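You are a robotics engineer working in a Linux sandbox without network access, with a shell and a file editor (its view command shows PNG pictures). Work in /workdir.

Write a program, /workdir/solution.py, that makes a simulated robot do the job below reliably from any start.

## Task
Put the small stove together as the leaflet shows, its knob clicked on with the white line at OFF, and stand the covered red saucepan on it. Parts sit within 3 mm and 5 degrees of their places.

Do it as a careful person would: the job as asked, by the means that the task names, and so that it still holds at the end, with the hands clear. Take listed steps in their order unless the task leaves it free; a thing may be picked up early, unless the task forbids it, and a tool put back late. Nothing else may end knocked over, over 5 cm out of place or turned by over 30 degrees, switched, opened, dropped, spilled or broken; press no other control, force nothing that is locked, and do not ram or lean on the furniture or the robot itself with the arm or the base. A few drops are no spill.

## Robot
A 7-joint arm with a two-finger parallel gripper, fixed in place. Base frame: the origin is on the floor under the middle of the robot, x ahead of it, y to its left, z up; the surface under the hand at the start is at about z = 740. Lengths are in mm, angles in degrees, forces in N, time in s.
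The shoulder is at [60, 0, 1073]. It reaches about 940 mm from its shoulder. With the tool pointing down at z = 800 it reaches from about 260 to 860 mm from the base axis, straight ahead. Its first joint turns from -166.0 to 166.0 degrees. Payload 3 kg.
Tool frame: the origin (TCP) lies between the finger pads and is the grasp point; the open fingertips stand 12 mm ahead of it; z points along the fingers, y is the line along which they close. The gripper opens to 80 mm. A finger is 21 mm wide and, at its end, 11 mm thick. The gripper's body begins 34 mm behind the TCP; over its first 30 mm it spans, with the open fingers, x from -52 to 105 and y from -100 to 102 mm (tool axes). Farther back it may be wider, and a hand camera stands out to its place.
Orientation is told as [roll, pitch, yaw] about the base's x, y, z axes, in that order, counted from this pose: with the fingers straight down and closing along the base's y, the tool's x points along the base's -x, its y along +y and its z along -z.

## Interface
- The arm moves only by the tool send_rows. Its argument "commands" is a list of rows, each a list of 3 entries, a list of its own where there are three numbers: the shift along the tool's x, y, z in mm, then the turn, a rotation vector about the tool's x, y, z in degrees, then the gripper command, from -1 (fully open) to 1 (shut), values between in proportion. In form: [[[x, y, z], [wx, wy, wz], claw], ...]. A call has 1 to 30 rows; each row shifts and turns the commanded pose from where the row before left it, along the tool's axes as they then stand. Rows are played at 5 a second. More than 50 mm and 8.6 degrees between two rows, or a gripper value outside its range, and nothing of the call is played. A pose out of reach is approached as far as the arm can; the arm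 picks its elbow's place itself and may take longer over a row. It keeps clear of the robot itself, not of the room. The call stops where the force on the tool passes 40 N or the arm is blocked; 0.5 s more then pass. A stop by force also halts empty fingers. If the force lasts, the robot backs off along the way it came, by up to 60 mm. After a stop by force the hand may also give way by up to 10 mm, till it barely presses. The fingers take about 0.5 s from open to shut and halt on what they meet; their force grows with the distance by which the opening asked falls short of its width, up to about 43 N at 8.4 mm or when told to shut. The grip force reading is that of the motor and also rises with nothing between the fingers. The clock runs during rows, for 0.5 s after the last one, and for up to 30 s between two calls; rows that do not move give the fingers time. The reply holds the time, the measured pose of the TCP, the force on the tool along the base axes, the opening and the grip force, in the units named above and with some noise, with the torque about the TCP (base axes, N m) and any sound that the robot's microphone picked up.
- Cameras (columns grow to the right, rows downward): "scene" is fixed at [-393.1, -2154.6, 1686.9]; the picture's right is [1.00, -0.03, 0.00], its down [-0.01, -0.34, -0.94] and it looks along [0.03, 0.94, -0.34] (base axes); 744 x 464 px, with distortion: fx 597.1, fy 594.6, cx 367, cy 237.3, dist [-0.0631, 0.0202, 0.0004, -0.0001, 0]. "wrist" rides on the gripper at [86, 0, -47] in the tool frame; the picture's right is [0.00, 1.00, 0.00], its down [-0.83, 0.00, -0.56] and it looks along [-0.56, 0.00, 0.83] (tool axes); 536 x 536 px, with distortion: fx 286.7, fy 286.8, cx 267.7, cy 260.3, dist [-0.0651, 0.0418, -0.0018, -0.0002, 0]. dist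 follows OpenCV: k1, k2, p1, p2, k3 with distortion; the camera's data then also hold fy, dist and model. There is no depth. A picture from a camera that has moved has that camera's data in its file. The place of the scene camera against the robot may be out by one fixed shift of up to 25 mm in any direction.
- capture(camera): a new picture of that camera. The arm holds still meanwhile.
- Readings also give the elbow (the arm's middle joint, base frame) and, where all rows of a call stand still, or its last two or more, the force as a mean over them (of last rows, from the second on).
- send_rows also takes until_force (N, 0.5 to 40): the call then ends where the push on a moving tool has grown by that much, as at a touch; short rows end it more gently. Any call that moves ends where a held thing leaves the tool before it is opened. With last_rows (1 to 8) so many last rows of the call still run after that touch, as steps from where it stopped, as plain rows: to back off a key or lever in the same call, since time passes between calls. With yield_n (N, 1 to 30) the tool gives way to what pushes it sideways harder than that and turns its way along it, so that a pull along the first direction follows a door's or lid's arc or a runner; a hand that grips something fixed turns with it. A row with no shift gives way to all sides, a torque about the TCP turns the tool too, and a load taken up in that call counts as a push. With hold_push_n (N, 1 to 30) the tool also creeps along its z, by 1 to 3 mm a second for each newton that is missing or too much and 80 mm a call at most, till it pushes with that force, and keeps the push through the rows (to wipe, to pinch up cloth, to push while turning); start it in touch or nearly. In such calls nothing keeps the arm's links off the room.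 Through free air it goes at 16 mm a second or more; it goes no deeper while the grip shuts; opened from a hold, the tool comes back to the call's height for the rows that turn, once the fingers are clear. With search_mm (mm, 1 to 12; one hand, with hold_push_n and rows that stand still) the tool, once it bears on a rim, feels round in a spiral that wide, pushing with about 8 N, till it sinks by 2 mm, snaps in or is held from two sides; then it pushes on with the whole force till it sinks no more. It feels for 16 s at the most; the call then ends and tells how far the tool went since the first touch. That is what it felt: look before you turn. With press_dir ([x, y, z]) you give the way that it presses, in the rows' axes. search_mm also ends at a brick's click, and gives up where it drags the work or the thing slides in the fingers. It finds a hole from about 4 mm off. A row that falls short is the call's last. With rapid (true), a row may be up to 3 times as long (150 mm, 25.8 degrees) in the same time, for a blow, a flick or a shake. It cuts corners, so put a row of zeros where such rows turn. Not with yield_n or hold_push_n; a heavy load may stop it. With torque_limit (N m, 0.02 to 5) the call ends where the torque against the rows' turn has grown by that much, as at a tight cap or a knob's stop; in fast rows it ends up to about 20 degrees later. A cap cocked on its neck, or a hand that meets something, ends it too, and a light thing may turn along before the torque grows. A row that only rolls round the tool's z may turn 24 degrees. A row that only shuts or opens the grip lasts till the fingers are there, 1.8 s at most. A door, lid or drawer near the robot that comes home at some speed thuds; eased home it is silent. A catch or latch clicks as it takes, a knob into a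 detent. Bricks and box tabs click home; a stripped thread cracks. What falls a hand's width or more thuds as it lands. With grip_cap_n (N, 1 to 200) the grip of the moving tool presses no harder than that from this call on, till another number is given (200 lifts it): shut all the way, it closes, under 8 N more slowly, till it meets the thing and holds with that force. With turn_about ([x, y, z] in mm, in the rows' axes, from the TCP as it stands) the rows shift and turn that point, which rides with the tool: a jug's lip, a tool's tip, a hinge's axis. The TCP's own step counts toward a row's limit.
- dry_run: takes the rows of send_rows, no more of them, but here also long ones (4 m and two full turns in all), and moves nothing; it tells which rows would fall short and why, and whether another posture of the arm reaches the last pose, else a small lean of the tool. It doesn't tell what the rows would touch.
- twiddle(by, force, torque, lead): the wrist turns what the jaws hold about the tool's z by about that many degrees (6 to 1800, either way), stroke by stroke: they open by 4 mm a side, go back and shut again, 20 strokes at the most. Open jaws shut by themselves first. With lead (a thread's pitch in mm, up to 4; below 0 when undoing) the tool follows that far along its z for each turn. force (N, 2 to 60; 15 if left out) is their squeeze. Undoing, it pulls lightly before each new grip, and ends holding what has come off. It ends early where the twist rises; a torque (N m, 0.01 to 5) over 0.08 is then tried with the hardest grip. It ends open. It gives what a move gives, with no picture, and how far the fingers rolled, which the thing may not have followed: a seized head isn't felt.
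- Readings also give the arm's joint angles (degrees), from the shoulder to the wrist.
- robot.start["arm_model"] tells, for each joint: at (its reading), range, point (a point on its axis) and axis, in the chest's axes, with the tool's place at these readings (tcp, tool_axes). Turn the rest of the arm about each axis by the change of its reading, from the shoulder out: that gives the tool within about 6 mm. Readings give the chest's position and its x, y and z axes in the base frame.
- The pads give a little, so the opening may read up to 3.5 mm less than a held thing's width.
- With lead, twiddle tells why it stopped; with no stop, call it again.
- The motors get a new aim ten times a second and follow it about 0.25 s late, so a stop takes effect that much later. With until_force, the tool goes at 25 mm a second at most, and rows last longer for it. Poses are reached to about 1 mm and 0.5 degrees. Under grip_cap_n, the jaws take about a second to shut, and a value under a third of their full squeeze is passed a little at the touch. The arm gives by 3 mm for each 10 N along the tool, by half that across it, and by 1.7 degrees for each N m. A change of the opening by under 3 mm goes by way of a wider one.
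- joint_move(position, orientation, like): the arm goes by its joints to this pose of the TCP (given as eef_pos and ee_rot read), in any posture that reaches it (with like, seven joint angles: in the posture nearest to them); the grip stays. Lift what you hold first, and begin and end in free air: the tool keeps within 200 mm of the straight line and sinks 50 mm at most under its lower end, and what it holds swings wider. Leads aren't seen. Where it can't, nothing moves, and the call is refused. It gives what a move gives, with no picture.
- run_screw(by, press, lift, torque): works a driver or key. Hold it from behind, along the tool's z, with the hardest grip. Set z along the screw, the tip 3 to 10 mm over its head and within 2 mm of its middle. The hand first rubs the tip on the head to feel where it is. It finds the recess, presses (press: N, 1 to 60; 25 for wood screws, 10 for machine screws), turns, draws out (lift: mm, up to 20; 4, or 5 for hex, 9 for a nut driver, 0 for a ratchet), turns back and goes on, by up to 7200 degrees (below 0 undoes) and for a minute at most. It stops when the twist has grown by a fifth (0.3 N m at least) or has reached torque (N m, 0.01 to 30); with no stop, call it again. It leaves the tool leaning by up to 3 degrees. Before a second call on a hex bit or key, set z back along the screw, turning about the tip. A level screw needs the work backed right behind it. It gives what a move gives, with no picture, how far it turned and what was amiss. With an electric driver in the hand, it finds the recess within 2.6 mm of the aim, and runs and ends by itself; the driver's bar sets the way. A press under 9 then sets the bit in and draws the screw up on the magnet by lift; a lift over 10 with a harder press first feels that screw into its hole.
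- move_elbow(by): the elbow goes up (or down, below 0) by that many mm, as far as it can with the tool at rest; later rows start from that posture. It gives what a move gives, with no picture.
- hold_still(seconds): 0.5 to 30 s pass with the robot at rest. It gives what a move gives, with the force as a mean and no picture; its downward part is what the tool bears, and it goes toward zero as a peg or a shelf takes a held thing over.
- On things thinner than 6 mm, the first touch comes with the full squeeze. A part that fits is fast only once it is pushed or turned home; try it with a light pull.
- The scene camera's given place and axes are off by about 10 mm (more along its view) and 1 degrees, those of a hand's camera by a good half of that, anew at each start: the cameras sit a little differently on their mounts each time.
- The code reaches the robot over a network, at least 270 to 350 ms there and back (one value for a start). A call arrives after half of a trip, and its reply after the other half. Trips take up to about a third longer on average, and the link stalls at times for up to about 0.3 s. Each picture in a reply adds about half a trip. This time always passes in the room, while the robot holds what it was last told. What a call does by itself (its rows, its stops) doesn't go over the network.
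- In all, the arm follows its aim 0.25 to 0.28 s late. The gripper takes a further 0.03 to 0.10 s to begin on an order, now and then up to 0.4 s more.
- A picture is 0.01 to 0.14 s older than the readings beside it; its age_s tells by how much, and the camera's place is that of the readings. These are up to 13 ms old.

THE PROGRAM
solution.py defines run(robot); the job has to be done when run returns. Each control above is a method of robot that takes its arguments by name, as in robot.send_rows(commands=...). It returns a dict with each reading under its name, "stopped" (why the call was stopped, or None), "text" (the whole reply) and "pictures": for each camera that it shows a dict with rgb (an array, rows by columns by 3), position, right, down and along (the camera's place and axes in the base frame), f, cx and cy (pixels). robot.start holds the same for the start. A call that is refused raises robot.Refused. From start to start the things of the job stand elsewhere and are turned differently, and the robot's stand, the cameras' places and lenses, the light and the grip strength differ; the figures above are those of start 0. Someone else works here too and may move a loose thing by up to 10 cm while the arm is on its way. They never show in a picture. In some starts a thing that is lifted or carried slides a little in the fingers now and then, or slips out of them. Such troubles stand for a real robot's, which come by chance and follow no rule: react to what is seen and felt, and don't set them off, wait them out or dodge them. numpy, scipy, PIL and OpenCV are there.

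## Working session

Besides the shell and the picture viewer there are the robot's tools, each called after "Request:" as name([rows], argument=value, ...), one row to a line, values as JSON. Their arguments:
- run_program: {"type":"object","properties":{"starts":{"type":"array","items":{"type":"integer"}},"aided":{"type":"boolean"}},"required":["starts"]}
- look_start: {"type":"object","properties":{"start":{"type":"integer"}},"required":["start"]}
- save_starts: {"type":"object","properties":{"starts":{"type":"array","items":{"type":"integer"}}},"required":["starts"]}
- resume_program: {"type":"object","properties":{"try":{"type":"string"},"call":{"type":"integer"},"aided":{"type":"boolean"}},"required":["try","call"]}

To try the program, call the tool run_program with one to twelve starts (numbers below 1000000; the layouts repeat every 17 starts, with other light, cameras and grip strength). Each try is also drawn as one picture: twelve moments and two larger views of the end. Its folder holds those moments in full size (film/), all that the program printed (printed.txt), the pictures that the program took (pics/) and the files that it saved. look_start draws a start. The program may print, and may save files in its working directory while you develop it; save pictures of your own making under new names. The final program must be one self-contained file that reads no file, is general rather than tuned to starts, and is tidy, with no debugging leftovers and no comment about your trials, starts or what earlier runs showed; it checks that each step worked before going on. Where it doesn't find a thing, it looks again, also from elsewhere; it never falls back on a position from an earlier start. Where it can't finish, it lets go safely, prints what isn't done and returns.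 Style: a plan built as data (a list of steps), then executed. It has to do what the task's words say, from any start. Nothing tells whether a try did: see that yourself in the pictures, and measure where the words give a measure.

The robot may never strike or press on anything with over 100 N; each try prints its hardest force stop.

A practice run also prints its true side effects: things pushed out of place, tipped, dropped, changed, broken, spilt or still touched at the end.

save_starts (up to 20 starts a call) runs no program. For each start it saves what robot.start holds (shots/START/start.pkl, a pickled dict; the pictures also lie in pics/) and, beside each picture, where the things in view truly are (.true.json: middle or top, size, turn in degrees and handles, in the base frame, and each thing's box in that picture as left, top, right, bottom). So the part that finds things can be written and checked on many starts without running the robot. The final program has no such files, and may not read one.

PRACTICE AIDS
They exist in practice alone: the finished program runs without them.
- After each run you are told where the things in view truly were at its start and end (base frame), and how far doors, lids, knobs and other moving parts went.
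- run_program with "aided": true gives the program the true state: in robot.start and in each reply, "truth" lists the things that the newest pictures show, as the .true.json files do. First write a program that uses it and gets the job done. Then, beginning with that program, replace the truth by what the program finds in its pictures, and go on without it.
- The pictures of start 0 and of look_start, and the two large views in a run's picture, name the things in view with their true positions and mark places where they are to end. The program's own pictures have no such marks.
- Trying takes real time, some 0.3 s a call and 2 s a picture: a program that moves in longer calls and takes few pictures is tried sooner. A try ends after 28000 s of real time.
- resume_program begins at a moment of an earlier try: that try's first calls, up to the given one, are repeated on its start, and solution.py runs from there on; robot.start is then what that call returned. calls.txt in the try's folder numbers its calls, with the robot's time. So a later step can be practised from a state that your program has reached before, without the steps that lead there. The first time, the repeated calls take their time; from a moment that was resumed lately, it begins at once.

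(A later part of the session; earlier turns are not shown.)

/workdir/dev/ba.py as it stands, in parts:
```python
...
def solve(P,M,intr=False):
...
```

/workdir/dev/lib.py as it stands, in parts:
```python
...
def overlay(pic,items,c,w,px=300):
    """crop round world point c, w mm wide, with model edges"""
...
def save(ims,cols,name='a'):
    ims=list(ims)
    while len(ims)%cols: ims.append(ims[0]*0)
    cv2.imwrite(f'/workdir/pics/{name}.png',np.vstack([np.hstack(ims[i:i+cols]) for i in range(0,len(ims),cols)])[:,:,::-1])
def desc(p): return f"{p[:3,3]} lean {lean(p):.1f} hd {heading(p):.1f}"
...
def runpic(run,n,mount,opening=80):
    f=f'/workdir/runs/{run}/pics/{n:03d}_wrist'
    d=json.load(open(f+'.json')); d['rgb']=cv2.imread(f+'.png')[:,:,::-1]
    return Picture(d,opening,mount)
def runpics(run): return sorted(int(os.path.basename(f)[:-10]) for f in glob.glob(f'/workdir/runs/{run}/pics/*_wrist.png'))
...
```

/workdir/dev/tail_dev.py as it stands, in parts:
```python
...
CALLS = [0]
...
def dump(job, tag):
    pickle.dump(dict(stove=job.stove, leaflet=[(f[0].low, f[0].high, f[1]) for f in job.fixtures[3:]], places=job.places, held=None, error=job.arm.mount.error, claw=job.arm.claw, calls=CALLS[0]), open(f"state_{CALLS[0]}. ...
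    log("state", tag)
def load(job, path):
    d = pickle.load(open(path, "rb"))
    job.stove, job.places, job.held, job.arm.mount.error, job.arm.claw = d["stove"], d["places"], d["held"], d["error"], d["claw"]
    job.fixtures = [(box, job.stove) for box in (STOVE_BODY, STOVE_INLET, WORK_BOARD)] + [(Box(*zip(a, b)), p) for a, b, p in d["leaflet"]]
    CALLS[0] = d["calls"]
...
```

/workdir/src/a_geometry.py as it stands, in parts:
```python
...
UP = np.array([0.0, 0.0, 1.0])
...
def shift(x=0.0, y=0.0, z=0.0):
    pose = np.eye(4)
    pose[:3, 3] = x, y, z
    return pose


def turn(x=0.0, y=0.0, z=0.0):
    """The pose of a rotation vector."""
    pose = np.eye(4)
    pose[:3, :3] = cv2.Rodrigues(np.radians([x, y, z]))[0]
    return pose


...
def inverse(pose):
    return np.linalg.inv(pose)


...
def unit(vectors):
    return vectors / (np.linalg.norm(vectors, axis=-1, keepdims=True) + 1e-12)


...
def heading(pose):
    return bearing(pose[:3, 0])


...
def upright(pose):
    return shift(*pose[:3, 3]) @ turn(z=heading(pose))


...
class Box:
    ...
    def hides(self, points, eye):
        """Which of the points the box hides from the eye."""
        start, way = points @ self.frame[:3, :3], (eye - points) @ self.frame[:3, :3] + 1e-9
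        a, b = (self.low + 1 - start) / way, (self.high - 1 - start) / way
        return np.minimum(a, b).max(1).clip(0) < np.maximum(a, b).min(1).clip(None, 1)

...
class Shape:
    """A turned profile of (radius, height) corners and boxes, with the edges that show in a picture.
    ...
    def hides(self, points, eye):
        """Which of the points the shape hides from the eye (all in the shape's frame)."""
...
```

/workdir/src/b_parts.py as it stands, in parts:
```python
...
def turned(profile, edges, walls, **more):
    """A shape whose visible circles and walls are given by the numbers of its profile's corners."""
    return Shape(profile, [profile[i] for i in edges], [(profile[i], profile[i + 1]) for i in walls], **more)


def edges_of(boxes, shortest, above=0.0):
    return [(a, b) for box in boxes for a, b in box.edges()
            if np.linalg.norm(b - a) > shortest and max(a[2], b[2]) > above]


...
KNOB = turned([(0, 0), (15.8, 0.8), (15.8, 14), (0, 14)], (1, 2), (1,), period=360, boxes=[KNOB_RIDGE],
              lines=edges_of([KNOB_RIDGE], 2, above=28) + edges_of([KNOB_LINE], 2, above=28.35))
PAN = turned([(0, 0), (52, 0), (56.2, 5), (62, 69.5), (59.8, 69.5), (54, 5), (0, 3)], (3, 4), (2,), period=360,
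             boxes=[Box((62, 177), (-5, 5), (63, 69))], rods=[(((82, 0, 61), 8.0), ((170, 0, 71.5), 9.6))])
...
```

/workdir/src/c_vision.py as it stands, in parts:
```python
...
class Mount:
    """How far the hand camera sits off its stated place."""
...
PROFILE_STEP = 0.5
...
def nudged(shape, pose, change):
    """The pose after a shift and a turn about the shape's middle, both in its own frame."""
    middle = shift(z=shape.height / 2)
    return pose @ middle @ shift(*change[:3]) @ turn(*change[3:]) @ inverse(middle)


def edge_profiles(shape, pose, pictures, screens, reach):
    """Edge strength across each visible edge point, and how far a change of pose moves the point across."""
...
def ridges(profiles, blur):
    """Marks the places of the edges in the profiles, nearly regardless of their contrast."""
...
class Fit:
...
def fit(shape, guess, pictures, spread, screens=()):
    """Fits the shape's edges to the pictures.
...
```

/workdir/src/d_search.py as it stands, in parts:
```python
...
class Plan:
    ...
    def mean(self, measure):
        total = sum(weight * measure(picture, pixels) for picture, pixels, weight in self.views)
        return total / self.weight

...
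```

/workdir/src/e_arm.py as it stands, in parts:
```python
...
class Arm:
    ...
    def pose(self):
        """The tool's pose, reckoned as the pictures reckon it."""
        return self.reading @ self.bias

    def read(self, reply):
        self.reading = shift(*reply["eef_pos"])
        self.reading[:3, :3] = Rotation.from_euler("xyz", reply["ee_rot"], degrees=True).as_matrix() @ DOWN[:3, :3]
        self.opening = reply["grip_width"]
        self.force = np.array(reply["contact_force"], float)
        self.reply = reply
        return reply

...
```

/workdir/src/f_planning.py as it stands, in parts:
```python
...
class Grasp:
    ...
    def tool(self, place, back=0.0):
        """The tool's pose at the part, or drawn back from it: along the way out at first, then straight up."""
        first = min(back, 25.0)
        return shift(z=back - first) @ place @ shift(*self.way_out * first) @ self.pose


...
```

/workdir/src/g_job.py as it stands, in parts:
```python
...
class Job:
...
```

View /workdir/pics/a.png

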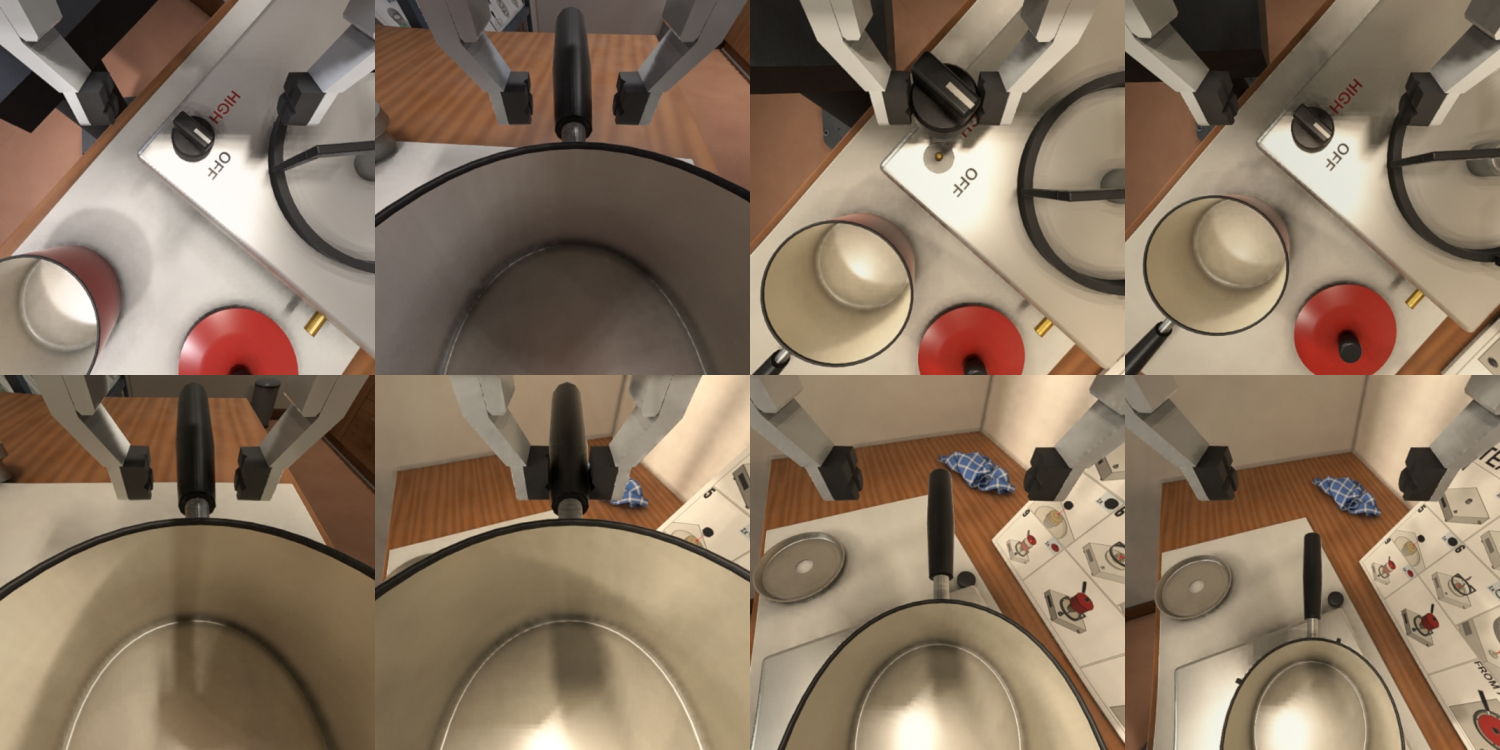

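```bash
cd /workdir; cat > dev/t8.py <<'E'
exec(open('/workdir/dev/lib.py').read())
ims=[]
for run,st,idx in (('017_start0','state_104',-5),('017_start2','state_103',-18)):
    d=pickle.load(open(f'runs/{run}/{st}.pkl','rb')); m=Mount(); m.error=d['error']; N=runpics(run); seat=d['places']['spindle']@shift(z=2.2)
    for k,op in ((-1,80),(-2,30.5),(-5,48)):
        p=runpic(run,N[idx+k],m,op)
        if k==-1: g=seat; r=fit(KNOB,g,[p],(1,1,1,0,0,4)); tool=runpic(run,N[idx+k],m,op).tool
        if k==-2: hold=inverse(shift(z=-55)@tool)@seat; r=fit(KNOB,p.tool@hold,[p],(2,2,2,2,2,4))
        if k==-5: r=fit(KNOB,p.tool@hold,[p],(2,2,2,2,2,4))
        print(round(r.score,2),desc(r.pose),heading(seat))
        ims+=[overlay(p,[],r.pose[:3,3]+UP*14,52,260),overlay(p,[(KNOB,r.pose)],r.pose[:3,3]+UP*14,52,260)]
save(ims[::2]+ims[1::2],6)
E
python3 dev/t8.py
```

```text
0.11 [393.56 -16.   823.27] lean 0.0 hd -3.1 0.8181885797636005
0.24 [409.82 -34.06 915.  ] lean 2.4 hd 1.5 0.8181885797636005
0.13 [645.39 138.72 808.41] lean 1.2 hd -128.8 0.8181885797636005
0.11 [282.61 266.49 823.53] lean 0.0 hd 44.2 44.90841595982576
0.21 [253.73 269.55 916.  ] lean 1.6 hd 46.0 44.90841595982576
0.12 [214.72 508.65 808.03] lean 2.4 hd 9.2 44.90841595982576
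```

View /workdir/pics/a.png

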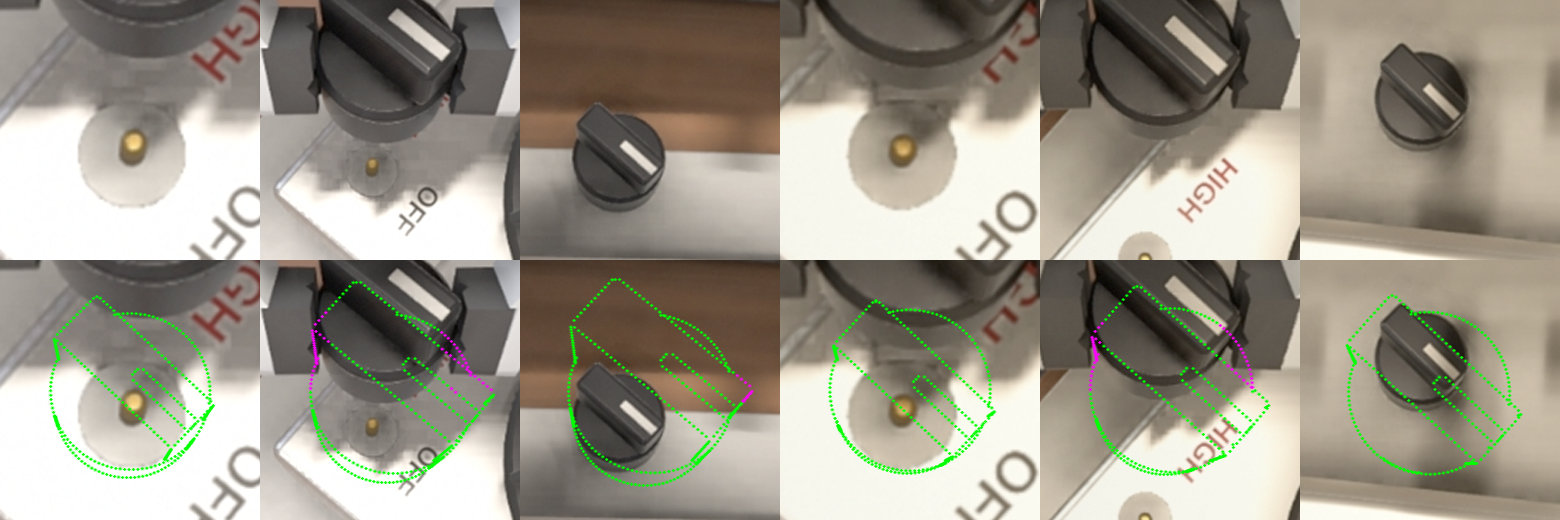

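```bash
cd /workdir; cat >> dev/tail_dev.py <<'E'
FITS = []
_measure = Job.measure
def _recording(self, name, guess, pictures, spread, *more, **k):
    r = _measure(self, name, guess, pictures, spread, *more, **k)
    FITS.append(dict(call=CALLS[0], name=name, guess=guess, spread=spread, pose=r, pics=[(p.stated[:3, 3], p.opening) for p in pictures], error=self.arm.mount.error))
    pickle.dump(FITS, open("fits.pkl", "wb"))
    return r
Job.measure = _recording
E
cat >> dev/lib.py <<'E'
def runfits(run):
    F=pickle.load(open(glob.glob(f'/workdir/runs/{run}*/fits.pkl')[0],'rb')); run=os.path.basename(os.path.dirname(glob.glob(f'/workdir/runs/{run}*/fits.pkl')[0]))
    N=runpics(run); pos=np.array([json.load(open(f'/workdir/runs/{run}/pics/{n:03d}_wrist.json'))['position'] for n in N])
    for f in F:
        m=Mount(); m.error=f['error']
        f['load']=lambda f=f,m=m:[runpic(run,N[np.linalg.norm(pos-p,axis=1).argmin()],m,o) for p,o in f['pics']]
    return F
E
cat > dev/t8.py <<'E'
exec(open('/workdir/dev/lib.py').read())
ims=[]; DATA=[]
for run,st,idx in (('017_start0','state_104',-5),('017_start2','state_103',-18)):
    d=pickle.load(open(f'runs/{run}/{st}.pkl','rb')); m=Mount(); m.error=d['error']; N=runpics(run); seat=d['places']['spindle']@shift(z=2.2)
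    for k,op in ((0,80),(-2,30.5),(-4,48)):
        p=runpic(run,N[idx+k],m,op)
        if k==0: r=fit(KNOB,seat,[p],(1,1,1,0,0,4)); hold=inverse(shift(z=-55)@p.tool)@seat
        else: r=fit(KNOB,p.tool@hold,[p],(2,2,2,2,2,4))
        print(round(r.score,2),desc(r.pose),heading(seat)); DATA.append((p,r.pose))
        ims+=[overlay(p,[],r.pose[:3,3]+UP*14,52,260),overlay(p,[(KNOB,r.pose)],r.pose[:3,3]+UP*14,52,260)]
save(ims[::2]+ims[1::2],6)
E
python3 dev/t8.py
```

```text
0.72 [395.24 -16.35 822.9 ] lean 0.0 hd 0.8 0.8181885797636005
0.67 [395.5  -17.54 904.68] lean 0.1 hd 1.1 0.8181885797636005
0.61 [662.07 143.07 744.97] lean 1.4 hd -129.6 0.8181885797636005
0.67 [285.65 265.64 823.14] lean 0.0 hd 45.3 44.90841595982576
0.58 [234.92 269.15 907.11] lean 1.0 hd 45.3 44.90841595982576
0.61 [196.81 524.77 746.31] lean 1.4 hd 6.9 44.90841595982576
```

View /workdir/pics/a.png

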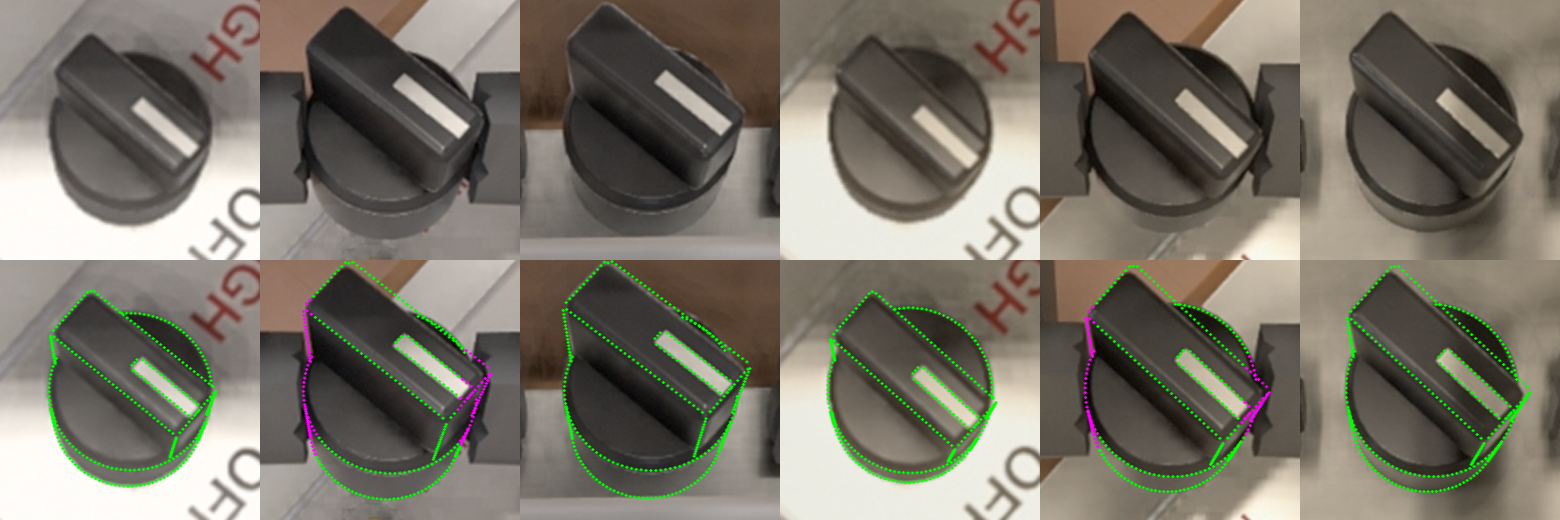

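```bash
cd /workdir; cat >> dev/lib.py <<'E'
def polish(shape,pose,P,spread):
    change=np.zeros(6); spread=np.array(spread,float)*[1,1,1,1,1,bool(shape.period)]
    for blur in (1.2,.8,.8):
        profiles,slopes=edge_profiles(shape,nudged(shape,pose,change),P,(),4.0); rows=np.arange(len(profiles)); ticks=np.arange(profiles.shape[1])*PROFILE_STEP-4
        merit=ridges(profiles,0.1)*np.exp(-0.5*(ticks/blur)**2); index=merit[:,1:-1].argmax(1)+1
        left,top,right=(profiles[rows,index+k] for k in (-1,0,1)); offset=ticks[index]+PROFILE_STEP*((right-left)/(2*(2*top-left-right)+1e-9)).clip(-.5,.5); weight=merit[rows,index]
        st=4/(spread+1e-4)**2; change+=np.linalg.solve((slopes.T*weight)@slopes+np.diag(st),(slopes.T*weight)@offset-st*change)
    return Fit(nudged(shape,pose,change),weight.mean(),len(weight))
def tune(mk,x,DATA,steps=(.3,.15)):
    def ev(x): S=mk(x); return [polish(S,g,P,sp) for P,g,sp in DATA]
    x=np.array(x,float); best=np.mean([r.score for r in ev(x)]); print(x,best)
    for st in steps:
        for i in range(len(x)):
            for d in (st,-st):
                for k in range(6):
                    y=x.copy(); y[i]+=d; sc=np.mean([r.score for r in ev(y)])
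                    if sc>best+.001: best,x=sc,y
                    else: break
        print(x,best)
    return x,ev(x)
E
cat >> dev/t8.py <<'E'
def mk(x):
    R=Box((-x[3],x[3]),(-x[4],x[4]),(14,x[5])); L=Box((x[6],x[7]),(-x[8],x[8]),(28.3,28.4))
    return turned([(0,0),(x[0],x[1]),(x[0],x[2]),(0,14)],(1,2),(1,),period=360,boxes=[R],lines=edges_of([R],2,above=20)+edges_of([L],2,above=28.35))
D=[([p],g,(1,1,.3,0.1,0.1,2) if i%3!=1 else (1,1,1,1,1,2)) for i,(p,g) in enumerate(DATA)]
D=[(P,upright(g),s) for P,g,s in D]
x,R=tune(mk,[15.8,.8,14,14.4,5.5,28.3,.3,14.4,1.3],D)
for r in R: print(round(r.score,2),desc(r.pose))
# pan
run='017_start2'; d=pickle.load(open(f'runs/{run}/state_137.pkl','rb')); m=Mount(); m.error=d['error']; N=runpics(run)
P=[runpic(run,N[i],m,o) for i,o in zip(range(-16,-8),(80,80,40,18,18,18,80,80))]
g1=fit(PAN,shift(432-58*.707,136+58*.707,746)@turn(z=-45),P[:3],(2,2,1,0,0,2)); g2=fit(PAN,shift(314.6,410,885)@turn(z=114),P[-2:],(2,2,1,0,0,2)); print(g1.score,desc(g1.pose),g2.score,desc(g2.pose))
best=[]
for r in np.arange(49,57,.5):
    for z in np.arange(1,8,.5):
        S=Shape(PAN.profile*[1,1]-[0,0],[(r,z)]); S.hides=lambda p,e:PAN.hides(p+UP*5-unit(p*[1,1,0])*4,e)
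        best.append((np.mean([polish(S,g.pose,Q,(0,)*6).score for g,Q in ((g1,P[:3]),(g2,P[-2:]))]),r,z))
print(sorted(best)[::-1][:5])
save([overlay(p,[(PAN,g.pose)],g.pose[:3,3]+UP*50+g.pose[:3,0]*40,w,500) for p,g,w in ((P[0],g1,230),(P[1],g1,200),(P[-1],g2,230))],3)
E
python3 dev/t8.py | tail -12
```

```text
0.61 [196.81 524.77 746.31] lean 1.4 hd 6.9 44.90841595982576
[15.8  0.8 14.  14.4  5.5 28.3  0.3 14.4  1.3] 0.6235756726109772
[15.8  0.8 14.3 14.4  4.9 28.   0.3 14.7  1.3] 0.7064328920277108
[15.8   0.65 14.3  14.4   4.9  28.    0.3  14.7   1.45] 0.7122017840195397
0.79 [395.3  -16.27 822.9 ] lean 0.0 hd 0.2
0.78 [395.45 -17.59 904.77] lean 0.6 hd 1.8
0.62 [662.32 143.04 745.16] lean 0.0 hd -129.2
0.71 [285.6  265.73 823.13] lean 0.0 hd 44.7
0.69 [234.96 269.28 907.  ] lean 0.1 hd 46.1
0.69 [197.01 525.   746.2 ] lean 0.0 hd 7.4
0.6805536867105108 [392.82 177.14 746.17] lean 0.0 hd -45.0 0.7374579253599485 [314.52 410.78 885.96] lean 0.0 hd 113.7
[(np.float64(0.7284999586523071), np.float64(53.5), np.float64(4.0)), (np.float64(0.7252354840529245), np.float64(54.0), np.float64(2.5)), (np.float64(0.7227101179968929), np.float64(53.5), np.float64(4.5)), (np.float64(0.7092926258957097), np.float64(54.0), np.float64(3.0)), (np.float64(0.7012221519204296), np.float64(53.0), np.float64(5.5))]
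```

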